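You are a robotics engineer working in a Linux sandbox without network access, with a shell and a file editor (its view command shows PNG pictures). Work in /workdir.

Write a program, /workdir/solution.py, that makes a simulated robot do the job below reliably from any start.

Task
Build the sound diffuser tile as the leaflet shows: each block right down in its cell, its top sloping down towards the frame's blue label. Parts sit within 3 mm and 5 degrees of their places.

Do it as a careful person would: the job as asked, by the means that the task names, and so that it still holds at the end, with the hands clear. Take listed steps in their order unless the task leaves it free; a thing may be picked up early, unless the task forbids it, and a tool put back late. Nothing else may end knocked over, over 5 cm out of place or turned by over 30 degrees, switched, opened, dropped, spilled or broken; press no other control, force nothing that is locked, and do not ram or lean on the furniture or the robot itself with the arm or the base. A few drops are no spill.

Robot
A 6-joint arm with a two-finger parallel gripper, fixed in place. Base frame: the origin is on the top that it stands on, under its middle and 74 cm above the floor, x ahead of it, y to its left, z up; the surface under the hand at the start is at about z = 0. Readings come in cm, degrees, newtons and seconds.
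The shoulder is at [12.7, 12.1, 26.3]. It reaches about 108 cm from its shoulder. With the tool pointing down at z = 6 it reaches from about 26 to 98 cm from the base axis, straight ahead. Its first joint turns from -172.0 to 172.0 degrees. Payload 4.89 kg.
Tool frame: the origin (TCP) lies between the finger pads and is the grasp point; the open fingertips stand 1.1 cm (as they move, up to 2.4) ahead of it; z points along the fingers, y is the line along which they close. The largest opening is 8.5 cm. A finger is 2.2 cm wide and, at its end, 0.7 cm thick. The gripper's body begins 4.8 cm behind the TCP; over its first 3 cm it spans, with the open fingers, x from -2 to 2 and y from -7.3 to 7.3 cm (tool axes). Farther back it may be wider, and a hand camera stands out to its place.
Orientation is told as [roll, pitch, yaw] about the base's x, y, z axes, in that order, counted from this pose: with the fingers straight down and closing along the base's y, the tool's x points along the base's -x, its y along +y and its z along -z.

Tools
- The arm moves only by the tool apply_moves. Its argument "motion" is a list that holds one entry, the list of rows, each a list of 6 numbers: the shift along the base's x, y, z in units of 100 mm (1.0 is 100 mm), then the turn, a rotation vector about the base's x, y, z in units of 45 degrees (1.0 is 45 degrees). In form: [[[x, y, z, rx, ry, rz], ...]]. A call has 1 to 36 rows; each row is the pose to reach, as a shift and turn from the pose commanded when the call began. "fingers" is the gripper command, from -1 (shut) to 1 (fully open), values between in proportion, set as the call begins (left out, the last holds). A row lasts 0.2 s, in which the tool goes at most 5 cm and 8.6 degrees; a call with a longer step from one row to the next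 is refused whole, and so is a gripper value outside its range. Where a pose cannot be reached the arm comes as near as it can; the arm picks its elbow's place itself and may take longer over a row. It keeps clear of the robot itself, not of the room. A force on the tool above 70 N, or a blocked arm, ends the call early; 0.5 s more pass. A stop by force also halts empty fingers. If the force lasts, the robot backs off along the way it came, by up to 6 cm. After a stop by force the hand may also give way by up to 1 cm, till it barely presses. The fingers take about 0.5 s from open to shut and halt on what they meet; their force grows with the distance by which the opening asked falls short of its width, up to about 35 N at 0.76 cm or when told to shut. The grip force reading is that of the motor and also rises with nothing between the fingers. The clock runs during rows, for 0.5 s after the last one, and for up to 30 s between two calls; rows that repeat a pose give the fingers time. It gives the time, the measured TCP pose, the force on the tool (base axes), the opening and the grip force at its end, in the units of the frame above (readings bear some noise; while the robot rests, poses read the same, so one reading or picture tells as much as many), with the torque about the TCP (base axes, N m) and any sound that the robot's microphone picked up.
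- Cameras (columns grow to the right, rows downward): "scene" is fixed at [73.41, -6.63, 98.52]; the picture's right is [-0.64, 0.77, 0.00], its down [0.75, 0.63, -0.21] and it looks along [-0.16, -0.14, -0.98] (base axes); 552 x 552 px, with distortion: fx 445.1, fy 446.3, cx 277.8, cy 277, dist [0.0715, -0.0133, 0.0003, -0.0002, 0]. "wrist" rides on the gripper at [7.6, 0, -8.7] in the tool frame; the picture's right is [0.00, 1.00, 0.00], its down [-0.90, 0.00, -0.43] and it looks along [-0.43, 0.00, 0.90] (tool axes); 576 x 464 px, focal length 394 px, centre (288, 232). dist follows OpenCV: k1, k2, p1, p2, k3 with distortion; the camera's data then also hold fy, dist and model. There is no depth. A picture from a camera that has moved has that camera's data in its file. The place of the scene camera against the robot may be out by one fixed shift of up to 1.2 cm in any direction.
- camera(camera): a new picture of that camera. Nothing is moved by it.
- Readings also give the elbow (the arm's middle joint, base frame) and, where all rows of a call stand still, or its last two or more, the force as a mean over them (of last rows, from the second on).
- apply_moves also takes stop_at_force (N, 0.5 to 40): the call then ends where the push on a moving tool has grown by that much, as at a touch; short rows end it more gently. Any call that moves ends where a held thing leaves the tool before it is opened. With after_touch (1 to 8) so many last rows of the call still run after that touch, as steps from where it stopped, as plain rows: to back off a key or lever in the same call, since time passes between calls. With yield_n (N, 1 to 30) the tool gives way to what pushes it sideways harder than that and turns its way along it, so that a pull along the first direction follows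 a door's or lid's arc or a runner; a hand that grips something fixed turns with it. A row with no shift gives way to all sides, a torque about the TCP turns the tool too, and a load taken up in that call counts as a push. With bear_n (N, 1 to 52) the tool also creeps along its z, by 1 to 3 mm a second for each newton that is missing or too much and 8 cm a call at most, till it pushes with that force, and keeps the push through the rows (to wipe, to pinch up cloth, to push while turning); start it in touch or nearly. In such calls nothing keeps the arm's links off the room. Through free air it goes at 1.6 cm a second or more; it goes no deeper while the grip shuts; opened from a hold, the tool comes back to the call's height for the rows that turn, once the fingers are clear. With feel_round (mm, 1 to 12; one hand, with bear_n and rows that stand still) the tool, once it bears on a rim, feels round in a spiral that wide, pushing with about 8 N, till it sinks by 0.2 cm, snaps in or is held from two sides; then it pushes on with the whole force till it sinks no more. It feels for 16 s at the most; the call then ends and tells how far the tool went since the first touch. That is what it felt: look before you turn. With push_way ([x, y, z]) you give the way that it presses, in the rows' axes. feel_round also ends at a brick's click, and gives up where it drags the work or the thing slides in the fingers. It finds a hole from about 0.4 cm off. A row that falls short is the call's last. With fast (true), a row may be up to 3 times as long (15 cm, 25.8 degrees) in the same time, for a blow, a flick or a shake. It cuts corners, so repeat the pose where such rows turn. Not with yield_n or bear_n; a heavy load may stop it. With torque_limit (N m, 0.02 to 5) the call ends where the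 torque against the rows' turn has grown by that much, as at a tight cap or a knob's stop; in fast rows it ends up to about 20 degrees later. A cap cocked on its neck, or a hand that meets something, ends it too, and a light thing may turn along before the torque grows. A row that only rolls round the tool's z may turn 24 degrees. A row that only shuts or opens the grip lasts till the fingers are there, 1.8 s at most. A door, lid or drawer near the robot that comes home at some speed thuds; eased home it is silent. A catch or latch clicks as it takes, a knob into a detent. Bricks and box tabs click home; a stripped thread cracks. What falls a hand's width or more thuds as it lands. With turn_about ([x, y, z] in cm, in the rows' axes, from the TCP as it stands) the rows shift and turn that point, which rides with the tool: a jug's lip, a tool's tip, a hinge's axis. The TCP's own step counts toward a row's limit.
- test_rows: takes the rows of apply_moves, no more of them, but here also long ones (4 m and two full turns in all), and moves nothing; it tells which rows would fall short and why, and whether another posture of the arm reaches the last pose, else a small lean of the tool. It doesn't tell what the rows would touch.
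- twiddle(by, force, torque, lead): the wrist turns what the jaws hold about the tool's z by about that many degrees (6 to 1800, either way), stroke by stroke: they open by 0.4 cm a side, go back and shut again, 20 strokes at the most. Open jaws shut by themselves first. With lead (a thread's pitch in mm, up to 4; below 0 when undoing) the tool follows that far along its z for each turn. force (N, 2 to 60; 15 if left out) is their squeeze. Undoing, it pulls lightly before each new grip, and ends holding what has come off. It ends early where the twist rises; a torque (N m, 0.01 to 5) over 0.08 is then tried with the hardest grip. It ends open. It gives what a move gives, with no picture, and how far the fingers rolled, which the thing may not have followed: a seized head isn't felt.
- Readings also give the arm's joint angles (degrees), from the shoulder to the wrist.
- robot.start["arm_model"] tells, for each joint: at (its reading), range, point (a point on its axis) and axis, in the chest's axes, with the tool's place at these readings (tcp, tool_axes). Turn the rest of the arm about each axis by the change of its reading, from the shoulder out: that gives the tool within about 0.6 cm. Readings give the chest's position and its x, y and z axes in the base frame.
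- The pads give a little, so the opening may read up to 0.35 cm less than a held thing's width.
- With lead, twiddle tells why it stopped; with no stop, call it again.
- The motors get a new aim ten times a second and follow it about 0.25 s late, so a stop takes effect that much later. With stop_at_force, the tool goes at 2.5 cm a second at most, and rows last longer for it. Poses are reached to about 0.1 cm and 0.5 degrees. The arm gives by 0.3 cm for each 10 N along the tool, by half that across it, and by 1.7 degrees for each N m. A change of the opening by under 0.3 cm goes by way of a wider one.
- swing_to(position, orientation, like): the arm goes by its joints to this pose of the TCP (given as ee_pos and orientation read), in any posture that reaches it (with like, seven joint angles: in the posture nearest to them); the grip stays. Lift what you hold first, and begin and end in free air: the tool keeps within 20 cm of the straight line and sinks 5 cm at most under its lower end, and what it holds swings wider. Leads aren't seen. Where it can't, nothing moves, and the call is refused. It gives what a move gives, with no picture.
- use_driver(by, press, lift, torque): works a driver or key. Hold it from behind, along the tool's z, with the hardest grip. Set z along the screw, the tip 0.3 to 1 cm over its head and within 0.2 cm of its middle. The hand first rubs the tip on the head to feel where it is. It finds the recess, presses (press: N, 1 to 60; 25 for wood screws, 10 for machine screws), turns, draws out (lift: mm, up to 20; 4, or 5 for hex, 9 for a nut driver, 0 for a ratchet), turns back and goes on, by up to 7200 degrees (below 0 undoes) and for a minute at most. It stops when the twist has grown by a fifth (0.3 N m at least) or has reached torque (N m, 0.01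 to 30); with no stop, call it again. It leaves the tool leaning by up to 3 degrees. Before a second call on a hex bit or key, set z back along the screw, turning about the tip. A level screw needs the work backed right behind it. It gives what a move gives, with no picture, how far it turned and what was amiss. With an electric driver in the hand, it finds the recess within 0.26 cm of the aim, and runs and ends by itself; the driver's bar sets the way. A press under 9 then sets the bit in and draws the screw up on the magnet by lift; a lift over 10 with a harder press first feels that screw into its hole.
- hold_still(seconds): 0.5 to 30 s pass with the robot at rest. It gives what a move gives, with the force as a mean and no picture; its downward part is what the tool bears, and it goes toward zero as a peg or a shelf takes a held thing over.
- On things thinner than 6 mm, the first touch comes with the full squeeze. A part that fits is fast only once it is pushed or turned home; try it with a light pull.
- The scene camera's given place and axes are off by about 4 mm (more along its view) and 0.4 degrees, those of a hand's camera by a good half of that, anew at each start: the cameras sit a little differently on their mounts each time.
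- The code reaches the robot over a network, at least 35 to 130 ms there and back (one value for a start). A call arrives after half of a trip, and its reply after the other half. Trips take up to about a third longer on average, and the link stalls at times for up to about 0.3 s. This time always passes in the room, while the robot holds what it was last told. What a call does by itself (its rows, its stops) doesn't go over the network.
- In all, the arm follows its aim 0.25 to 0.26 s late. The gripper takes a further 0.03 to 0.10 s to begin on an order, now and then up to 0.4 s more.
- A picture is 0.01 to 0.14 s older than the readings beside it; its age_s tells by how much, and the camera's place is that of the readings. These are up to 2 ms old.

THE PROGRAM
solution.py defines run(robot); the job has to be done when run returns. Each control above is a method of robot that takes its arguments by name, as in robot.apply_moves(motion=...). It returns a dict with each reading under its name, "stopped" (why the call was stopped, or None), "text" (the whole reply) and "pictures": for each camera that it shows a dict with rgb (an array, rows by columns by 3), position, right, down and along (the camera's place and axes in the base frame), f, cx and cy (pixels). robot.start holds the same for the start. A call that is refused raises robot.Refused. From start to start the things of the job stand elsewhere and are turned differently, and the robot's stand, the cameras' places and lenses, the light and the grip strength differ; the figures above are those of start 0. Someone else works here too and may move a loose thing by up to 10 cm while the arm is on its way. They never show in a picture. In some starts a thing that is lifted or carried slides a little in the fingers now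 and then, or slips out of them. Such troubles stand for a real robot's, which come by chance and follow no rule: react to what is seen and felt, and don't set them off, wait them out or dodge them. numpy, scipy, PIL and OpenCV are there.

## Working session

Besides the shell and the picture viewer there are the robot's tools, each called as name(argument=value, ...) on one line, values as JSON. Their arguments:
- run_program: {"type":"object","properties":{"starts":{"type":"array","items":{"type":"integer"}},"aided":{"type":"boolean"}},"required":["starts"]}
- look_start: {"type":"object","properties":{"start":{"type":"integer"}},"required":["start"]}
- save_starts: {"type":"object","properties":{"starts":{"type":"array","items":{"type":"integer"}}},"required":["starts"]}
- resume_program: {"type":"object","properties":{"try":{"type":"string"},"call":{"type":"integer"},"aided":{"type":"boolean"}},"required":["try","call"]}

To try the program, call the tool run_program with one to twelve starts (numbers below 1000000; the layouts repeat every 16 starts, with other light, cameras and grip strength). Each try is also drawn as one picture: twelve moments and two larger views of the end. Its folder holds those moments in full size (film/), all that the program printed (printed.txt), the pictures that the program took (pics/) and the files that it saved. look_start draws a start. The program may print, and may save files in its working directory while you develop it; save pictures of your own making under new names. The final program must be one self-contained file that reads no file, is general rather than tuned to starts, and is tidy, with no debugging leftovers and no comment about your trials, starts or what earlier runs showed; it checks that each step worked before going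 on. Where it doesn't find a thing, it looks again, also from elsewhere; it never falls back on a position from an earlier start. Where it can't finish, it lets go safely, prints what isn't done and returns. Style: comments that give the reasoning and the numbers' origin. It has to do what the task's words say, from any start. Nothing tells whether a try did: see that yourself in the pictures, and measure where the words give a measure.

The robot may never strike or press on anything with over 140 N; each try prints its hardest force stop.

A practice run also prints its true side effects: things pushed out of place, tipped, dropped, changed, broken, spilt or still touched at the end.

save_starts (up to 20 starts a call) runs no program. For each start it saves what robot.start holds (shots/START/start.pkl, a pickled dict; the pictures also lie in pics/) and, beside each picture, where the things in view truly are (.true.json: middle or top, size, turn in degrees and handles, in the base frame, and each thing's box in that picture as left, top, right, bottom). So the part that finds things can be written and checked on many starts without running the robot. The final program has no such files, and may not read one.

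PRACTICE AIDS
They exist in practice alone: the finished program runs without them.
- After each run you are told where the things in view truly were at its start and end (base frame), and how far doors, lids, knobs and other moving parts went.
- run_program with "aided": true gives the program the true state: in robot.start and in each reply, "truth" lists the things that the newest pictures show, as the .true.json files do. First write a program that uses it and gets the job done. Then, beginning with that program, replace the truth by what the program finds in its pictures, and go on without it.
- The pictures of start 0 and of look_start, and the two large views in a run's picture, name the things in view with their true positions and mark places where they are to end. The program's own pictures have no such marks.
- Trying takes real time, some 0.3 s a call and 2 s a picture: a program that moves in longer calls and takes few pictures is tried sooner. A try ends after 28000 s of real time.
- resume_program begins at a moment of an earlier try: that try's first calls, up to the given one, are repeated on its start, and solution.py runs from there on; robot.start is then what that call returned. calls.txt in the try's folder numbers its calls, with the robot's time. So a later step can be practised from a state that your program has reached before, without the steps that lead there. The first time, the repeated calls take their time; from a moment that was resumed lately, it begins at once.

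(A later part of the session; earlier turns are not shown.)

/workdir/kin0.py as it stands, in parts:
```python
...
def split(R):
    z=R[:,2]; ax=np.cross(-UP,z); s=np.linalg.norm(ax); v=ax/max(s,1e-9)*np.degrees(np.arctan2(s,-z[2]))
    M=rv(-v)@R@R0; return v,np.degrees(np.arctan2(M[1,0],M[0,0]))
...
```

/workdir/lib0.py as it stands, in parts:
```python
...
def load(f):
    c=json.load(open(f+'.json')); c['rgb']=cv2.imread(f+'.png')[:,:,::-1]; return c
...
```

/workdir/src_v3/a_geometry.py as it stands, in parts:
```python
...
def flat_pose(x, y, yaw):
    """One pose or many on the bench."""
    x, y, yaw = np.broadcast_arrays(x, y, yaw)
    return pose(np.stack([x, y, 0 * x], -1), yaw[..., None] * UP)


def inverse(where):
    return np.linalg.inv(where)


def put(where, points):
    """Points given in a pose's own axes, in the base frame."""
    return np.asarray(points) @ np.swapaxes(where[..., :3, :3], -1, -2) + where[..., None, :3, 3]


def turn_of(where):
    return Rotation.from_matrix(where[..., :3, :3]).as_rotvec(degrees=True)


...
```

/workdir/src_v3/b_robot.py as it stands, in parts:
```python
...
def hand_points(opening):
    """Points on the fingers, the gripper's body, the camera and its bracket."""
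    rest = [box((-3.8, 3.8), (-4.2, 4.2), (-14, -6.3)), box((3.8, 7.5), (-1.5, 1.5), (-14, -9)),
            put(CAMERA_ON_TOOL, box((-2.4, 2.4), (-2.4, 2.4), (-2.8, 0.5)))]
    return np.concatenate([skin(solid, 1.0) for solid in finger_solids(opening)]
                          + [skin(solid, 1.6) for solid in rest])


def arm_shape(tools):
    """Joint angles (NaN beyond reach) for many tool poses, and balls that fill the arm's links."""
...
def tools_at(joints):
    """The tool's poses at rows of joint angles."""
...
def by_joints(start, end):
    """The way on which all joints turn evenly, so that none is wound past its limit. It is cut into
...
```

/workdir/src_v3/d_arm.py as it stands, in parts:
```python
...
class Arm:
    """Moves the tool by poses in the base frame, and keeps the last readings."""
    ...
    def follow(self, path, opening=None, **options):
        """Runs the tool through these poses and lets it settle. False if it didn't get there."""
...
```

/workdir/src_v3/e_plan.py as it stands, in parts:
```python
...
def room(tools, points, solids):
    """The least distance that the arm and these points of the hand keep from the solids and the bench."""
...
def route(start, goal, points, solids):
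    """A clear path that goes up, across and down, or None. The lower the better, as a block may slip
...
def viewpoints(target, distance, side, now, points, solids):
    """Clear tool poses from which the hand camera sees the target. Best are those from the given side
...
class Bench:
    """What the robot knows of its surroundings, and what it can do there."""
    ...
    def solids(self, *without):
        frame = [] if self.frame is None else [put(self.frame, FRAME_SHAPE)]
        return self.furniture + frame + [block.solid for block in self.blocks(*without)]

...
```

```bash
cd /workdir; cat src/e_plan.py; cat t44.py; cat dry.py; cat runs/032_start110/log.txt | head -20
```

```text
# ---------------------------------------------------------------------------------------------
# Planning.

SAFE_HEIGHT = 14.0  # above a block wherever it may have been put, and the bench's other things
HOVER = 8.0  # how far short of a grip the hand stops to look; the whole block is then in view
MOST_TILT = 65  # of the fingers from the vertical; beyond it the wrist comes down among the things
WIDE_PLAY, NARROW_PLAY = 1.0, 0.5  # between each open finger and the block

ACROSS_SIDES, ACROSS_CORNERS = 4.5, 6.3  # widths of a grip on a block
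WALL_OPENING = 3.0  # straddles the frame's wall and leaves the inner finger room in its cell
# What speaks against a grip, in the units of the planner's costs: 1.5 is as bad as a degree of tilt.
SHALLOW, HALFWAY, BY_FOOT, BY_EDGE, ON_SLOPE, ON_CORNERS = 5, 12, 15, 25, 20, 100

Grip = namedtuple("Grip", "pose width cost play", defaults=(0, WIDE_PLAY))  # the tool's pose in the block's axes
Move = namedtuple("Move", "block grip goal cell")  # without a cell, the goal is a place on the bench


def room(tools, points, solids):
    """The least distance that the arm and these points of the hand keep from the solids and the bench."""
    tools = np.reshape(tools, (-1, 4, 4))
    if not reachable(tools).all():
        return -np.inf
    _, balls, radii = arm_shape(tools)
    least = 4.0  # more makes no difference
    for cloud, size in ((put(tools, points), 0), (balls, radii)):
        from_post = np.linalg.norm(cloud[..., :2] - POST, axis=-1) - POST_RADIUS
        least = min(least, (np.minimum(cloud[..., 2], from_post) - size).min())
        low, high = cloud.min(1) - np.max(size) - least, cloud.max(1) + np.max(size) + least
        for solid in solids:
            near = ((low < solid.max(0)) & (high > solid.min(0))).all(1)
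            if near.any():
                least = min(least, (distance_to(solid, cloud[near]) - size).min())
    return least


def way_out(tool, points, height, swings=(0, 4, 10)):
    """The pose above this one at which the points are that high. It is drawn in if the arm can't
    reach it, and swung aside if the arm would meet the post."""
    rise = max(0, height - put(tool, points)[:, 2].min())
    inwards = unit((SHOULDER - tool[:3, 3]) * (1, 1, 0))
    options = [varied(pose(rise * UP + inset * inwards) @ tool, np.r_[0, 0, 0, swing * UP], pose(SHOULDER))
               for inset in (0, 3, 7, 15) for swing in swings]
    margin = min(0.3, room(tool, points, []) - 0.3)
    return next((option for option in options if room(straight(tool, option), points, []) > margin), options[0])


def route(start, goal, points, solids):
    """A clear path that goes up, across and down, or None. The lower the better, as a block may slip
    out. It keeps nearly as much room as its ends have, up to 0.9 cm."""
    margin = min(1.2, room(start, points, solids), room(goal, points, solids)) - 0.3
    for height, swings in itertools.product(SAFE_HEIGHT + np.array([1, 4, 9, 16, 25]), ((0, 4, 10), (10, 20))):
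        first, last = way_out(start, points, height, swings), way_out(goal, points, height, swings)
        if reachable(np.array([first, last])).all():
            up, across, down = straight(start, first), by_joints(first, last), straight(last, goal)
            if (put(across, points)[..., 2].min() > SAFE_HEIGHT and room(across, points, solids) > max(margin, 0.5)
                    and room([*up, *down], points, solids) > margin):
                return np.concatenate([up, across, down])
    return None


def viewpoints(target, distance, side, now, points, solids):
    """Clear tool poses from which the hand camera sees the target. Best are those from the given side
    and distance, and among them those that need little turning and leaning."""
    yaw, lean, farther = lattice(np.arange(0, 360, 15), (-30, -15, 0, 12, 24), (1, 1.3)).T
    tools = flat_pose(0, 0, yaw) @ pose(turn=np.outer(lean, (0, 1, 0))) @ TOOL_DOWN
    cameras = tools @ CAMERA_ON_TOOL
    rays = cameras[:, :3, :3] @ unit(np.array([0, -0.12, 1]))  # the fingers hide the picture's lower part
    eyes = target - distance * farther[:, None] * rays
    tools = pose(eyes - cameras[:, :3, 3]) @ tools
    turning = abs(arm_shape(tools)[0] - arm_shape(now[None])[0]).max(1)
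    cost = np.degrees(np.arccos((-rays @ unit(side)).clip(-1, 1))) + 0.03 * turning + 0.15 * abs(lean) + 40 * farther
    for k in sorted(np.flatnonzero(reachable(tools, 4)), key=cost.__getitem__):
        if (put(tools[k], points)[:, 2].min() > max(SAFE_HEIGHT, distance / 2) and room(tools[k], points, solids) > 3
                and not any(hides(solid, np.array([target - 5 * rays[k]]), eyes[k], 0) for solid in solids)):
            yield tools[k]


@lru_cache
def grips(kind):
    """Ways to hold a block. Best are the two sides beside the slope, which are equally high. A grip
    across the corners is the last resort for a block that is hard to get at."""
    height, found = HEIGHT[kind], []
    # A point on the block's axis, how far the fingertips reach beyond it, the tilts for it and a cost.
    holds = ((height - 1.6, 1.0, (0, 180), 0),
             (height - 0.75, 1.0, (0, 180), SHALLOW),  # ends above a neighbour that is one size shorter
             (height / 2, 1.0, (0, 180), HALFWAY),
             (0.8, 1.0, (90, 180), BY_FOOT),  # for a block that is upside down
             (height / 2, -0.8, (60, 120), BY_EDGE))  # above the frame's rim, for a block that lies against it
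    for around, tilt, hold in itertools.product(range(0, 360, 45), range(-165, 181, 15), holds):
        level, reach, (least, most), cost = hold
        extra = {90: 0, 0: ON_SLOPE}.get(around % 180, ON_CORNERS)
        width, most = (ACROSS_CORNERS, min(most, 60)) if extra == ON_CORNERS else (ACROSS_SIDES, most)
        # A shallow grip would leave too little of the slope's low side between the pads, and pads
        # that end short of the corners would squeeze the block away.
        insecure = (extra and cost == SHALLOW) or (extra == ON_CORNERS and reach < 0)
        if least <= abs(tilt) <= most and not insecure:
            at = pose(level * UP, around * UP) @ pose(turn=(0, tilt, 0)) @ TOOL_DOWN
            grip = Grip(at @ pose((0, 0, reach - fingertip(width))), width, cost + extra)
            if distance_to(block_shape(kind), put(grip.pose, hand_points(width + 2 * NARROW_PLAY))).min() > 0.3:
                found.append(grip)
    return found


def plain_grips(kind):
    """The two shallow grips from straight above, which suit every cell."""
    return [grip for grip in grips(kind) if grip.cost == SHALLOW and tilt_of(grip.pose) < 1]


def tilt_of(tool):
    """How far the tool's z is from pointing straight down."""
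    return np.degrees(np.arccos(np.clip(-tool[2, 2], -1, 1)))


def backed_off(tool, distance):
    return tool @ pose(np.multiply.outer(distance, -UP))


def has_room(where, grip, play, solids, margin):
    """Whether the hand can come to a block at that pose, and leave with it or without it. For each
    millimetre of the margin, the joints keep a degree to spare."""
    tool = where @ grip.pose
    empty, loaded = backed_off(tool, np.linspace(0, HOVER, 5)), raised(tool, np.linspace(0, 4, 3))
    return (tilt_of(tool) < MOST_TILT and reachable(np.concatenate([empty, loaded]), 10 * min(margin, 0.25)).all()
            and room(loaded, hand_points(grip.width), solids) > min(margin, 0.25)
            and room(empty, hand_points(grip.width + 2 * play), solids) > margin)


class Bench:
    """What the robot knows of its surroundings, and what it can do there."""

    def __init__(self):
        self.leaflet = self.frame = None
        self.plan, self.placed = {}, {}  # the kind of block for each cell, and in each cell
        self.loose, self.clutter, self.views = [], [], []
        self.caprice = 0  # random cost, so that a way that has failed isn't taken again and again

    @property
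    def furniture(self):
        return [PLATE, POST_HEAD, *put(self.leaflet, [RISER_SHAPE, SHEET_SHAPE, WALL_SHAPE, *NEIGHBOUR_SHAPES])]

    def blocks(self, *without):
        """All blocks but these loose ones and the ones in these cells."""
        seated = [Block(kind, self.frame @ cell_pose(cell))
                  for cell, kind in self.placed.items() if cell not in without]
        return seated + [block for block in self.loose if block not in without]

    def solids(self, *without):
        frame = [] if self.frame is None else [put(self.frame, FRAME_SHAPE)]
        return self.furniture + frame + [block.solid for block in self.blocks(*without)]

    def open_cells(self):
        """The cells still to be filled, in the leaflet's order."""
        return [cell for kind in HEIGHT for cell in self.plan if self.plan[cell] == kind and cell not in self.placed]

    @property
    def due(self):
        return self.plan[self.open_cells()[0]]

    def remove(self, block):
        self.loose.remove(block)
        for view in self.views:
            view.blank(block.solid)

    def block_fit(self, kind, views, near, without=None):
        """The leaflet shows all the blocks' colours, so its pixels are left out."""
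        lookalikes = [block.solid for block in self.blocks(without) if block.kind == kind]
        return BlockFit(kind, views, near, self.solids(without), lookalikes + [put(self.leaflet, SHEET_SHAPE)])

    def is_seated(self, cell, views):
        """Whether the views show the cell's block right down and sloping the right way. A block
        that is counted as placed stays so where taller ones hide it."""
        seat, kind = self.frame @ cell_pose(cell), self.plan[cell]
        middle = Block(kind, seat).middle
        fit = self.block_fit(kind, views, middle, cell)
        # The cell holds it to within a millimetre sideways, but it may stand proud or jam askew.
        upright = fit.best_of(quarter_turns(seat), np.array([0.05, 0.05, 0.3, 2, 2, 1]), seat)
        # Among taller blocks too little of it shows to tell a leaning pose from an upright one.
        where, quality = upright if cell in self.placed else fit.or_leaning(upright, middle)
        note("seat", cell, quality, upright[1], fit.fill(seat), (inverse(seat) @ where)[:3, 3], angle_between(where, seat))
        in_place = gap_between(where, seat) < 0.3 and angle_between(where, seat) < 5  # as the task has it
        return (quality > POOR_FIT and in_place) or (cell in self.placed and fit.fill(seat)[1] < 0.6)

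    def find_blocks(self):
        """Finds the loose blocks and the clutter in the survey's views. Gives the kinds still missing."""
        self.loose = []
        wanted = [self.plan[cell] for cell in self.open_cells()]
        area = bench_top(self.views, self.leaflet)
        # White comes last, as other things look like it. Fallen blocks are sought, and poor fits
        # taken, only if some are missing.
        for fallen, kind in itertools.product((False, True), ("red", "teal", "yellow", "white")):
            if kind not in wanted:
                continue
            heights = np.arange(SIDE / 2, 12, 1.5) if fallen else [HEIGHT[kind] / 2]
            points = np.concatenate([area + height * UP for height in heights])
            on_tile = distance_to(put(self.frame, FRAME_SHAPE), points * (1, 1, 0)) < 1
            vacant = np.all([distance_to(solid, points) > 1 for solid in self.solids()], 0)
            points = points[vacant & (on_tile | (points[:, 2] < 6))]  # no block's middle is higher on the bench
            known = [put(self.leaflet, SHEET_SHAPE)] + [block.solid for block in self.blocks()]
            found = []
            for spot in colour_spots(kind, self.views, points, known):
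                if all(distance_to(block.solid, spot) > 0.5 for block in self.loose):
                    fit = self.block_fit(kind, self.views, spot)
                    where, quality = fit.any_pose(spot) if fallen else fit.resting(spot, [0])
                    note("   cand", kind, fallen, Block(kind, where).middle, where[2, 2], quality, fit.fill(where))
                    block = Block(kind, where, self.views)
                    # A fit may stray onto a glint of the furniture, where no block can be.
                    possible = all(distance_to(solid, block.middle) > 0.5 for solid in self.furniture)
                    if possible and quality > (FAIR_FIT if fallen else LIKELY_FIT):
                        found.append((quality, block))
                        self.loose.append(block)
            for _, block in sorted(found, key=lambda result: -result[0]):
                if kind in wanted:
                    wanted.remove(kind)
                else:
                    self.loose.remove(block)
        self.clutter = find_clutter(self.views, area, self.solids())
        return wanted

    def free_spots(self, block):
        """Places on bare wood, within easy reach and with room all round for the open hand (6.5 cm).
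        Those near the block and the frame come first."""
        spots = put(self.leaflet, lattice(np.arange(-45, 46, 3), np.arange(-48, -11, 3), [0]))
        reach = np.linalg.norm(spots[:, :2] - SHOULDER[:2], axis=1)
        gaps = np.min([distance_to(solid, spots + UP) for solid in self.solids(block)], 0)
        patches = (spots[:, None] + lattice(*[np.arange(-6, 7, 2)] * 2, [0])).reshape(-1, 3)
        wood = seen = 0
        for view in self.views:
            visible = in_sight(view, patches, self.solids(), 0.5)
            wood = wood + visible * sample(view.colour["wood"], view.project(patches))
            seen = seen + visible * sample(view.open, view.project(patches))
        bare = (wood > 0.6 * np.maximum(seen, 1)).reshape(len(spots), -1).mean(1) > 0.95
        way = np.linalg.norm(spots - block.middle, axis=1) + np.linalg.norm(spots - self.frame[:3, 3], axis=1)
        cost = way - 4 * gaps.clip(0, 10) + self.caprice * RANDOM.random(len(spots))
        return [spots[k] for k in np.argsort(cost) if bare[k] and gaps[k] > 6.5 and 38 < reach[k] < 82]

    def ways_to_take(self, block, tight=False, without=()):
        """The grips that can be had on a block where it is, best first. From above the camera sees
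        the block's lit top. A tight grip ignores the clutter, whose boxes are coarse."""
        def cost(grip):
            tool = block.pose @ grip.pose
            tilts = 1.5 * tilt_of(tool) + 0.4 * tilt_of(tool @ CAMERA_ON_TOOL)
            return grip.cost + tilts + self.caprice * RANDOM.random()

        clutter, play, margin = ([], NARROW_PLAY, 0.15) if tight else (self.clutter, WIDE_PLAY, 0.5)
        solids = self.solids(block, *without) + clutter
        return (grip._replace(play=play) for grip in sorted(grips(block.kind), key=cost)
                if has_room(block.pose, grip, play, solids, margin))

    def fits_cell(self, kind, grip, goal, solids, margin=0.25):
        """Whether a block that is held so can be lowered into its cell. The push has to be nearly along
        the fingers, or the block would swing between the pads."""
        shaft = put(raised(goal, np.array([2.0, 5.0, 8.0])), skin(block_shape(kind), 1.2))
        return (grip.width == ACROSS_SIDES and tilt_of(goal @ grip.pose) < 32
                and min(distance_to(solid, shaft).min() for solid in solids) > margin
                and has_room(goal, grip, NARROW_PLAY, solids, margin))

    def move_to_cell(self, block, ways, margin=0.25):
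        for grip in ways:
            for cell in self.open_cells():
                goal = self.frame @ cell_pose(cell)
                if self.plan[cell] == block.kind and self.fits_cell(block.kind, grip, goal, self.solids(block), margin):
                    return Move(block, grip, goal, cell)
        return None

    def move_aside(self, block, ways, keep_clear=()):
        """A move that stands the block up at a free spot, where it can be gripped anew from straight
        above. Failing that, a fallen block is laid on a side, so that the next move can stand it up."""
        solids, ways = self.solids(block) + self.clutter + list(keep_clear), list(ways)
        spots = [spot for spot in self.free_spots(block)
                 if all(distance_to(solid, spot + UP) > 6.5 for solid in keep_clear)]
        upright, _, *sides = resting_poses(block.kind)
        for rest in [upright] + sides * bool(block.pose[2, 2] < 0.9):
            if rest is upright:
                enough, next_grips = all, plain_grips(block.kind)
            else:
                enough, next_grips = any, [grip for grip in grips(block.kind) if grip.cost in (0, ON_SLOPE)
                                           and max(tilt_of(grip.pose), tilt_of(rest @ grip.pose)) < 50]
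            fitting = [grip for grip in ways if tilt_of(rest @ grip.pose) < MOST_TILT]
            for grip, spot in itertools.product(fitting[:12], spots[:10]):
                goals = flat_pose(spot[0], spot[1], np.arange(0, 360, 20.0)) @ rest
                turning = abs(arm_shape(goals @ grip.pose)[0] - arm_shape((block.pose @ grip.pose)[None])[0]).sum(1)
                for goal in goals[np.argsort(turning)]:
                    if has_room(goal, grip, WIDE_PLAY, solids, 0.5) and enough(
                            has_room(goal, next_grip, WIDE_PLAY, solids, 0.7) for next_grip in next_grips):
                        return Move(block, grip, goal, None)
        return None

    def useful_moves(self):
        """Best first: clear the tile of whatever has fallen on it; set in a block of the kind that is
        due; bring one to where it can be gripped for that; clear away its neighbours. None where a
        move isn't possible."""
        due = sorted((block for block in self.loose if block.kind == self.due),
                     key=lambda block: gap_between(block.pose, self.frame) + self.caprice * RANDOM.random())
        on_tile = [block for block in self.loose
                   if distance_to(put(self.frame, FRAME_SHAPE), skin(block.solid, 1.0) * (1, 1, 0)).min() < -0.5]
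        for block, tight in itertools.product(on_tile, (False, True)):
            yield self.move_aside(block, self.ways_to_take(block, tight))
        for tight, choose, block in itertools.product((False, True), (self.move_to_cell, self.move_aside), due):
            yield choose(block, self.ways_to_take(block, tight))
        for block in on_tile + due:
            for grip in itertools.islice(self.ways_to_take(block, True, self.loose), 6):
                for other, tight in itertools.product(self.loose, (False, True)):
                    if other is not block and not has_room(block.pose, grip, grip.play, [other.solid], 0.15):
                        yield self.move_aside(other, self.ways_to_take(other, tight), [block.solid, other.solid])

    def next_move(self):
        move = next(filter(None, self.useful_moves()), None)
        if not move:
            raise Setback(f"no {self.due} block can be gripped")
        return move

    def frame_has_room(self, frame):
        """Whether every open cell could be filled from straight above with the frame at that pose."""
        return all(any(self.fits_cell(self.plan[cell], grip, frame @ cell_pose(cell), self.furniture)
                       for grip in plain_grips(self.plan[cell]))
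                   for cell in self.open_cells())

    def better_frame_pose(self):
        """The nearest pose of the frame that has room, with 0.4 cm to spare towards the leaflet. It is
        turned by no more than 16 degrees, about half of what the task allows."""
        changes = lattice((0, -2, 2), np.arange(-12, 0, 0.5), [0], [0], [0], (0, -8, 8, -16, 16))
        cost = np.linalg.norm(changes[:, :2], axis=1) + 0.04 * abs(changes[:, 5])
        pivot = flat_pose(*self.frame[:2, 3], yaw_of(self.leaflet))
        for change in changes[np.argsort(cost)]:
            if self.frame_has_room(varied(self.frame, change, pivot)):
                goal = varied(self.frame, change - (0, 0.4, 0, 0, 0, 0), pivot)
                if self.frame_has_room(goal):
                    return goal
        raise Setback("there is no room for the hand over the frame")

    def wall_grip(self, goal):
        """A tool pose in the frame's axes that pinches its outer wall at an empty cell, as far
        ahead in the way of the pull as may be."""
        solids = self.furniture + [block.solid for block in self.blocks()]
        options = []
        for (row, column), flip in itertools.product(CELLS, (0, 180)):
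            x, y = cell_pose((row, column))[:2, 3]
            if (row, column) not in self.placed:
                if row in (0, ROWS - 1):
                    options.append(flat_pose(x, np.sign(y) * (FRAME_Y - WALL / 2), flip))
                if column in (0, COLUMNS - 1):
                    options.append(flat_pose(np.sign(x) * (FRAME_X - WALL / 2), y, 90 + flip))
        pull = (inverse(self.frame) @ goal)[:3, 3]
        for option in sorted(options, key=lambda option: -unit(option[:3, 3]) @ pull):
            grip = raised(option @ TOOL_DOWN, FLOOR + 0.45 + fingertip(WALL))  # the tips stay off the cell's floor
            tools = np.concatenate([raised(frame @ grip, np.linspace(0, HOVER, 5)) for frame in (self.frame, goal)])
            if reachable(tools, 2.5).all() and room(tools, hand_points(WALL_OPENING), solids) > 0.6:
                return grip
        raise Setback("the frame can't be gripped")
exec(open('dry.py').read().split("if __name__")[0])
from pics_at import pics_at
B=bench_of(3)
f=[p for p in pics_at('028_start83',85,95) if 'wrist' in p][-1]
now=pic_view(f,Camera(.3)).tool
print(now[:3,3],arm_shape(now[None])[0])
pts=hand_points(8.5)
print('room',room(now,pts,B.solids()))
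for along in (0,30,-30):
    target=put(B.leaflet,[(along,-19,3)])[0]
    opts=list(itertools.islice(viewpoints(target,52,B.leaflet[:3,:3]@(0,-.3,1),now,pts,B.solids()),16))
    print(along,len(opts),[route(now,o,pts,B.solids()) is not None for o in opts])
    print(np.array([arm_shape(o[None])[0][0] for o in opts[:4]]).round(0))
exec(open('dev.py').read())
def bench_of(s):
    T=all_things(s)
    B=Bench(); B.frame=true_frame(T); B.loose=true_blocks(T); B.plan=dict(PLAN); B.views=[start_view(s),start_view(s+16),start_view(s,'wrist')]
    l=[t for t in T if t['name']=='leaflet']
    B.leaflet=flat_pose(*l[0]['centre'][:2],l[0]['yaw'])@pose((0,-9.35,0)) if l else {0:flat_pose(63.2,-47.85,-179),9:flat_pose(58.3,-48.05,-179),14:flat_pose(42.8,63.,-91.1)}[s]
    return B
def play(B,verbose=True):
    now=tools_at(np.array([[-30,-24,108,84,90,0]]))[0]; out=[]
    def go(goal,pts):
        nonlocal now
        p=route(now,goal,pts,B.solids()); now=goal
        if p is None: out.append('NOROUTE')
    def do(m):
        nonlocal now
        t=m.block.pose@m.grip.pose; go(backed_off(t,HOVER),hand_points(8.5)); B.loose.remove(m.block); now=raised(t,3.5)
        pts=np.vstack([hand_points(m.grip.width),skin(put(inverse(m.grip.pose),block_shape(m.block.kind)),1.5)])
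        g=m.goal@m.grip.pose
        if m.cell:
            tops=[FLOOR+HEIGHT[o]+RISE for at,o in B.placed.items() if abs(np.subtract(at,m.cell)).max()<2]
            go(raised(g,max([RIM,*tops])+1.5-FLOOR),pts); B.placed[m.cell]=m.block.kind
        else: go(raised(g,3.5),pts); B.loose.append(Block(m.block.kind,m.goal))
        now=backed_off(g,HOVER)
        out.append(f"{m.block.kind[0] if m.cell else m.block.kind[0].upper()+'>'}{'' if m.grip.cost<6 else '#%d'%m.grip.cost}{'' if tilt_of(t)<1 else '/%d'%round(tilt_of(t))}")
    for _ in range(25):
        if not B.open_cells() or not any(b.kind==B.plan[B.open_cells()[0]] for b in B.loose): break
        try:
            if not B.frame_has_room(B.frame):
                goal=B.better_frame_pose(); swept=put(straight(B.frame,goal,1.),FRAME_SHAPE)
                hit=[b for b in B.loose if min(distance_to(s,skin(b.solid,1.)).min() for s in swept)<.6]
                if hit: do(B.move_aside(hit[0],B.ways_to_take(hit[0]),swept)); continue
                g=B.wall_grip(goal); out.append(f'PULL({gap_between(goal,B.frame):.1f},{angle_between(goal,B.frame):.0f})'); B.frame=goal
            else: do(B.next_move())
        except Setback as e: out.append(str(e)); break
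    return ' '.join(out)
if __name__=='__main__':
  for s in map(int,sys.argv[1:]) if sys.argv[1:] else range(16):
    t=time.time(); B=bench_of(s); print(s,len(B.loose),play(B),len(B.placed),f'{time.time()-t:.1f}s',flush=True)
4s t=5 bearings 0 0.76 [43.24 62.23]
6s t=5 SETBACK there is no clear way None [-3.82 33.06 45.01] 
10s t=10 bearings 0 0.76 [43.34 62.63]
12s t=10 SETBACK there is no clear way None [-3.76 33.   45.02] 
16s t=15 bearings 0 0.76 [43.34 62.64]
18s t=15 SETBACK there is no clear way None [-3.75 33.   45.01] 
23s t=20 bearings 0 0.76 [43.34 62.62]
25s t=20 SETBACK there is no clear way None [-3.68 32.95 45.02] 
29s t=25 bearings 0 0.76 [43.34 62.62]
31s t=25 SETBACK there is no clear way None [-3.62 33.   45.01] 
36s t=30 bearings 0 0.76 [43.23 62.22]
42s t=30 SETBACK there is no clear way None [-3.71 32.93 44.99] 
47s t=36 bearings 0 0.76 [43.25 62.22]
51s t=36 SETBACK there is no clear way None [-3.71 32.92 44.99] 
57s t=41 bearings 0 0.76 [43.31 62.65]
63s t=41 SETBACK there is no clear way None [-3.7  32.92 44.99] 
68s t=46 bearings 0 0.76 [43.34 62.64]
75s t=46 SETBACK there is no clear way None [-3.7  32.92 44.99] 
81s t=52 bearings 0 0.76 [43.35 62.62]
91s t=52 SETBACK there is no clear way None [-3.7  32.92 44.99] 
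```

```bash
cd /workdir; cat > t48.py <<'E'
exec(open('dry.py').read().split("if __name__")[0])
B=Bench(); B.leaflet=flat_pose(43.3,62.6,-90)
import json
for sw in (60,70,75,80,83,86,90,95):
    now=tools_at(np.array([[sw,-24,108,84,90,0]]))[0]
    pts=hand_points(8.5)
    print(sw,now[:3,3].round(1),'room',round(room(now,pts,B.solids()),2),[round(room(now,pts,[s]),1) for s in B.solids()], round(room(now,pts,[]),1))
    for along in (0,):
        target=put(B.leaflet,[(along,-19,3)])[0]
        opts=list(itertools.islice(viewpoints(target,52,B.leaflet[:3,:3]@(0,-.3,1),now,pts,B.solids()),16))
        print(along,len(opts),[int(route(now,o,pts,B.solids()) is not None) for o in opts])
E
python t48.py; head -c 1500 runs/032_start110/calls.txt; grep -n "POST_HEAD\|post" -r notes* 2>/dev/null | head
```

```text
60 [10.2 34.2 45. ] room -1.36 [np.float64(-1.4), np.float64(-1.4), np.float64(-1.4), np.float64(-1.4), np.float64(-1.4), np.float64(-1.4), np.float64(-1.4)] -1.4
0 16 [1, 1, 1, 1, 1, 1, 1, 1, 1, 1, 0, 1, 1, 1, 0, 1]
70 [ 4.2 34.4 45. ] room -3.21 [np.float64(-3.2), np.float64(-3.2), np.float64(-3.2), np.float64(-3.2), np.float64(-3.2), np.float64(-3.2), np.float64(-3.2)] -3.2
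0 16 [0, 0, 0, 0, 0, 0, 0, 0, 0, 0, 0, 0, 0, 0, 0, 0]
75 [ 1.3 34.1 45. ] room -5.13 [np.float64(-5.1), np.float64(-5.1), np.float64(-5.1), np.float64(-5.1), np.float64(-5.1), np.float64(-5.1), np.float64(-5.1)] -5.1
0 16 [0, 0, 0, 0, 0, 0, 0, 0, 0, 0, 0, 0, 0, 0, 0, 0]
80 [-1.7 33.5 45. ] room -7.01 [np.float64(-7.0), np.float64(-7.0), np.float64(-7.0), np.float64(-7.0), np.float64(-7.0), np.float64(-7.0), np.float64(-7.0)] -7.0
0 16 [0, 0, 0, 0, 0, 0, 0, 0, 0, 0, 0, 0, 0, 0, 0, 0]
83 [-3.4 33.1 45. ] room -8.05 [np.float64(-8.1), np.float64(-8.1), np.float64(-8.1), np.float64(-8.1), np.float64(-8.1), np.float64(-8.1), np.float64(-8.1)] -8.1
0 16 [0, 0, 0, 0, 0, 0, 0, 0, 0, 0, 0, 0, 0, 0, 0, 0]
86 [-5.2 32.6 45. ] room -8.75 [np.float64(-8.8), np.float64(-8.8), np.float64(-8.8), np.float64(-8.8), np.float64(-8.8), np.float64(-8.8), np.float64(-8.8)] -8.8
0 16 [0, 0, 0, 0, 0, 0, 0, 0, 0, 0, 0, 0, 0, 0, 0, 0]
90 [-7.4 31.7 45. ] room -8.2 [np.float64(-8.2), np.float64(-8.2), np.float64(-8.2), np.float64(-8.2), np.float64(-8.2), np.float64(-8.2), np.float64(-8.2)] -8.2
0 16 [0, 0, 0, 0, 0, 0, 0, 0, 0, 0, 0, 0, 0, 0, 0, 0]
95 [-10.1  30.4  45. ] room -6.66 [np.float64(-6.7), np.float64(-6.7), np.float64(-6.7), np.float64(-6.7), np.float64(-6.7), np.float64(-6.7), np.float64(-6.7)] -6.7
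0 16 [0, 0, 0, 0, 0, 0, 0, 0, 0, 0, 0, 0, 0, 0, 0, 0]
1 1.6 s apply_moves
2 4.8 s apply_moves
3 4.8 s camera
4 7.8 s apply_moves
5 8.8 s apply_moves
6 9.8 s apply_moves
7 9.9 s camera
8 12.8 s apply_moves
9 13.8 s apply_moves
10 14.8 s apply_moves
11 14.9 s camera
12 18.0 s apply_moves
13 18.9 s apply_moves
14 19.9 s apply_moves
15 20.0 s camera
16 23.1 s apply_moves
17 24.0 s apply_moves
18 25.0 s apply_moves
19 25.1 s camera
20 28.2 s apply_moves
21 29.2 s apply_moves
22 30.1 s apply_moves
23 30.2 s camera
24 33.6 s apply_moves
25 34.6 s apply_moves
26 35.5 s apply_moves
27 35.6 s camera
28 38.9 s apply_moves
29 39.9 s apply_moves
30 40.9 s apply_moves
31 41.0 s camera
32 44.4 s apply_moves
33 45.4 s apply_moves
34 46.4 s apply_moves
35 46.5 s camera
36 49.9 s apply_moves
37 50.9 s apply_moves
38 51.9 s apply_moves
39 52.2 s camera
40 55.8 s apply_moves
41 56.8 s apply_moves
42 57.8 s apply_moves
43 57.9 s camera
44 61.4 s apply_moves
45 62.4 s apply_moves
46 63.4 s apply_moves
47 63.5 s camera
48 67.1 s apply_moves
49 68.1 s apply_moves
50 69.1 s apply_moves
51 69.2 s camera
52 72.6 s apply_moves
53 73.5 s apply_moves
54 74.5 s apply_moves
55 74.6 s camera
56 77.7 s apply_moves
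57 78.7 s apply_moves
58 79.7 s apply_moves
59 79.8 s camera
60 82.9 s apply_moves
61 83.9 s apply_moves
62 84.9 s apply_moves
63 85.0 s camera
64 88.0 s apply_moves
65 89.0 s apply_moves
66 90.0 s apply_moves
67 90.1 s camera
68 93.5 s apply_moves
69 94.5 s apply_moves
70 95.5 s apply_moves
71 95.6 s camera
72 99.0 s apply_moves
73 100.0 s apply_moves
```

```bash
cd /workdir; ls runs/032_start110 runs/032_start110/pics | head -20; ls runs | grep -E "start(14|46|78|94|110)$"; for r in $(ls -d runs/*start{14,46,78,94} 2>/dev/null); do echo $r; grep -m2 -E "bearings|SETBACK" $r/log.txt; done; python - <<'E'
import pickle,glob
import numpy as np
for s in sorted(glob.glob('shots/*/start.pkl'),key=lambda p:int(p.split('/')[1])):
    d=pickle.load(open(s,'rb'))
    if int(s.split('/')[1])<32: print(s,d['ee_pos'],d['joint angles'] if 'joint angles' in d else [k for k in d], np.round(d['pictures']['scene']['position'],1))
E
```

```text
runs/032_start110:
calls.txt
film
film.png
log.txt
pics
printed.txt
solution.py

runs/032_start110/pics:
000_scene.json
000_scene.png
000_wrist.json
000_wrist.png
003_scene.json
003_scene.png
007_scene.json
007_scene.png
011_scene.json
011_scene.png
011_start14
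022_start46
030_start78
031_start94
032_start110
runs/011_start14
5s t=3 bearings 0 0.78 True
runs/022_start46
4s t=3 bearings 0 0.82 True
runs/030_start78
5s t=3 bearings 0 0.79 [42.02 62.89]
147s t=105 SETBACK the arm was stopped on its way stopped in row 4: the force on the tool changed by as much as was asked; the commanded pose now lies on the row's line, as far along as the tool got [17.93 66.09  8.91] 
runs/031_start94
5s t=4 bearings 0 0.82 [42.53 62.23]
452s t=344 SETBACK the block slipped out stopped in row 14: the held thing left the tool; the commanded pose is now the measured one [14.33 78.24 23.8 ] 
shots/0/start.pkl [53.66, -11.18, 33.46] [-29.1, -0.7, 0.0, 107.2, 106.5, 90.0, -29.1] [73.4 -6.6 98.5]
shots/1/start.pkl [44.43, 7.33, 24.67] [-9.2, -10.0, 0.0, 129.5, 119.5, 90.0, -9.2] [ 63.    9.8 102.5]
shots/2/start.pkl [45.59, 8.95, 27.12] [-6.5, -9.6, 0.0, 125.1, 115.5, 90.0, -6.5] [ 70.3   0.  104.5]
shots/3/start.pkl [2.97, -55.31, 29.33] [-107.2, 10.0, 0.0, 101.9, 111.9, 90.0, -107.1] [ 48.8 -24.9  96.2]
shots/4/start.pkl [9.27, -61.99, 32.33] [-99.4, 17.5, 0.0, 87.7, 105.2, 90.0, -99.4] [-10.8 -67.1 132.9]
shots/5/start.pkl [34.68, -42.91, 34.38] [-71.3, 2.7, 0.0, 102.3, 105.0, 90.0, -71.3] [82.6 -6.4 94.7]
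shots/6/start.pkl [26.82, -36.66, 34.64] [-79.0, -11.1, 0.0, 114.6, 103.5, 90.0, -79.0] [ 46.6  -8.6 103.7]
shots/7/start.pkl [52.5, 17.65, 28.73] [5.2, 2.7, 0.0, 111.0, 113.8, 90.0, 5.2] [84.5 -7.2 99.5]
shots/8/start.pkl [53.31, -17.39, 34.26] [-35.6, 1.0, 0.0, 104.2, 105.3, 90.0, -35.6] [ 71.1 -11.2  96.9]
shots/9/start.pkl [44.66, 9.15, 28.78] [-6.4, -12.0, 0.0, 124.3, 112.3, 90.0, -6.4] [118.2  -0.8  80.6]
shots/10/start.pkl [36.92, -34.29, 27.02] [-64.8, -1.2, 0.0, 117.8, 116.7, 90.0, -64.9] [82.9  4.6 99.5]
shots/11/start.pkl [46.75, -17.03, 33.47] [-40.3, -7.6, 0.0, 113.5, 106.0, 90.0, -40.3] [70.9 -8.2 98.3]
shots/12/start.pkl [42.16, -29.33, 32.38] [-55.8, -3.6, 0.0, 111.6, 108.0, 90.0, -55.8] [ 69.8  -4.1 100.6]
shots/13/start.pkl [50.67, -15.86, 31.59] [-36.0, -2.1, 0.0, 111.4, 109.4, 90.0, -36.0] [129.1  -5.5  61. ]
shots/14/start.pkl [7.28, 44.58, 32.13] [70.9, -6.4, 0.0, 114.5, 108.1, 90.0, 70.9] [ -0.   84.  103.2]
shots/15/start.pkl [41.9, -29.85, 28.37] [-56.4, -1.3, 0.0, 115.7, 114.5, 90.0, -56.4] [79.8 -3.2 99.4]
shots/16/start.pkl [23.69, -53.63, 33.1] [-85.5, 9.8, 0.0, 96.3, 106.1, 90.0, -85.5] [ 59.6  -0.9 107.7]
shots/17/start.pkl [47.07, -33.4, 26.59] [-53.8, 8.3, 0.0, 108.3, 116.6, 90.0, -53.8] [67.  16.8 99.8]
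shots/18/start.pkl [40.74, -35.82, 26.77] [-61.4, 4.2, 0.0, 112.7, 116.9, 90.0, -61.5] [ 59.6  -2.4 105.8]
shots/19/start.pkl [74.84, -0.3, 15.55] [-11.5, 35.3, 0.0, 87.4, 122.7, 90.0, -11.5] [ 49.8 -10.  112.7]
shots/20/start.pkl [54.58, -12.81, 32.05] [-30.3, 1.7, 0.0, 106.9, 108.6, 90.0, -30.3] [ 12.  -71.1  98.8]
shots/21/start.pkl [25.69, -53.89, 26.64] [-83.4, 14.1, 0.0, 101.1, 115.2, 90.0, -83.4] [95.  10.8 87.9]
shots/22/start.pkl [53.63, -17.01, 28.2] [-35.0, 4.2, 0.0, 110.3, 114.5, 90.0, -35.0] [94.  -4.8 97.7]
shots/23/start.pkl [41.04, -35.47, 33.56] [-60.9, 0.5, 0.0, 105.8, 106.4, 90.0, -61.0] [66.4 -5.2 99. ]
shots/24/start.pkl [53.94, -2.62, 27.59] [-19.3, 1.1, 0.0, 114.7, 115.8, 90.0, -19.4] [69.8 -7.5 96.3]
shots/25/start.pkl [54.43, 15.84, 32.37] [2.9, 2.6, 0.0, 105.5, 108.1, 90.0, 2.9] [91.2 -3.9 98.3]
shots/26/start.pkl [35.28, -34.07, 27.13] [-66.7, -3.0, 0.0, 119.4, 116.4, 90.0, -66.7] [ 57.1  -5.1 104.8]
shots/27/start.pkl [40.66, -18.52, 29.04] [-48.0, -12.9, 0.0, 124.6, 111.7, 90.1, -48.0] [ 71.1 -11.2  98.8]
shots/28/start.pkl [51.82, -35.81, 32.39] [-51.3, 12.3, 0.0, 94.4, 106.7, 90.0, -51.3] [-14.1  -1.1  63.9]
shots/29/start.pkl [38.77, -24.82, 26.97] [-56.2, -8.7, 0.0, 124.6, 115.9, 90.0, -56.2] [83.1 -6.3 96.9]
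shots/30/start.pkl [15.69, 40.65, 31.18] [57.9, -10.1, 0.0, 119.1, 109.0, 90.0, 57.9] [-16.   63.2 101.4]
shots/31/start.pkl [31.1, -30.92, 31.56] [-70.5, -13.4, 0.0, 121.1, 107.7, 90.1, -70.6] [ 70.   -9.6 102. ]
```

```bash
cd /workdir; cat runs/032_start110/printed.txt | head -8; cat mont.py; python mont.py v/a.png 2 1.3 runs/032_start110/pics/000_scene.png runs/032_start110/pics/003_scene.png; ls runs/032_start110/film | head; cat runs/032_start110/pics/003_scene.json | head -c 600
```

```text
Looking again: there is no clear way.
Looking again: there is no clear way.
Looking again: there is no clear way.
Looking again: there is no clear way.
Looking again: there is no clear way.
Looking again: there is no clear way.
Looking again: there is no clear way.
Looking again: there is no clear way.
import sys,cv2,numpy as np
out=sys.argv[1]; cols=int(sys.argv[2]); s=float(sys.argv[3]); fs=sys.argv[4:]
ims=[cv2.resize(cv2.imread(f),None,fx=s,fy=s,interpolation=cv2.INTER_CUBIC if s>1 else cv2.INTER_AREA) for f in fs]
h=max(i.shape[0] for i in ims);w=max(i.shape[1] for i in ims)
ims=[cv2.putText(np.ascontiguousarray(np.pad(i,((0,h-i.shape[0]),(0,w-i.shape[1]),(0,0)))),f.split('/')[-1][:-4],(2,12),0,.45,(255,0,255),1) for i,f in zip(ims,fs)]
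while len(ims)%cols: ims.append(ims[0]*0)
cv2.imwrite(out,np.vstack([np.hstack(ims[i:i+cols]) for i in range(0,len(ims),cols)]))
00_0s.png
01_25s.png
02_36s.png
03_52s.png
04_63s.png
05_80s.png
06_90s.png
07_112s.png
08_133s.png
09_164s.png
{"position": [3.01, 74.93, 105.13], "right": [-0.7854, -0.619, 0.0], "down": [-0.6007, 0.7621, -0.2416], "along": [0.1496, -0.1898, -0.9704], "f": 444.2, "cx": 277.8, "cy": 277.0, "fy": 445.4, "dist": [0.0715, -0.0133, 0.0003, -0.0002, 0], "model": "radial", "age_s": 0.093}
```

View /workdir/runs/032_start110/film.png

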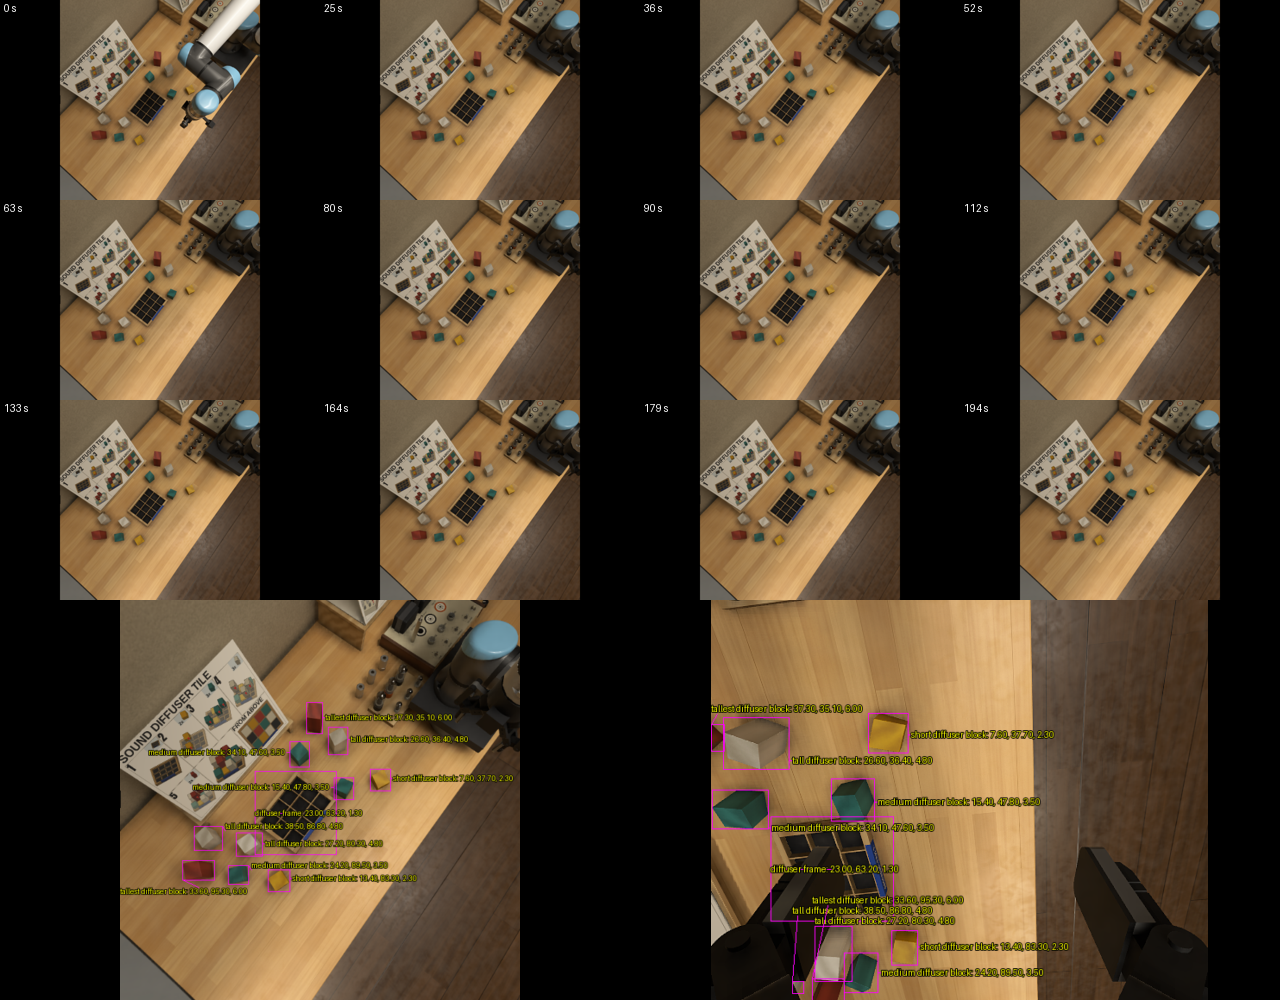

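```bash
cd /workdir; cat mk.sh dbg.py; ls *.py | tr '\n' ' '; grep -l test_rows *.py
```

```text
#!/bin/bash
# usage: mk.sh [extra files]  -> solution.py
cd /workdir; cat src/[a-y]_*.py "$@" > solution.py


import time as _t
np.set_printoptions(precision=2, suppress=True, linewidth=250, legacy='1.25')
_T0 = _t.time(); _ARM = []
def note(*a):
    with open('log.txt', 'a') as f:
        print(f"{_t.time()-_T0:.0f}s t={_ARM[-1].reply['time'] if _ARM else 0:.0f}", *[f"{x:.2f}" if isinstance(x, (float, np.floating)) else x for x in a], file=f)
_init = Arm.__init__
def _i(self, robot): _init(self, robot); _ARM.append(self)
Arm.__init__ = _i
_rd = Arm._read
def _r(self, reply): _rd(self, reply); self.reply = reply
Arm._read = _r
dbg.py dev.py drops1.py dry.py ed.py exp1.py exp2.py exp3.py exp3b.py exp_common.py geo0.py harness.py harness2.py harness3.py holds.py holds2.py kin0.py lib0.py mkprobe.py mont.py pics_at.py probe2.py solution.py sv.py t1.py t10.py t11.py t12.py t13.py t14.py t15.py t16.py t17.py t18.py t19.py t2.py t20.py t21.py t22.py t23.py t24.py t25.py t26.py t27.py t28.py t29.py t3.py t30.py t31.py t32.py t33.py t34.py t35.py t36.py t37.py t38.py t4.py t40.py t41.py t42.py t43.py t44.py t45.py t46.py t47.py t48.py t5.py t6.py t7.py t8.py t9.py exp3.py
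exp3b.py
probe2.py
solution.py
```

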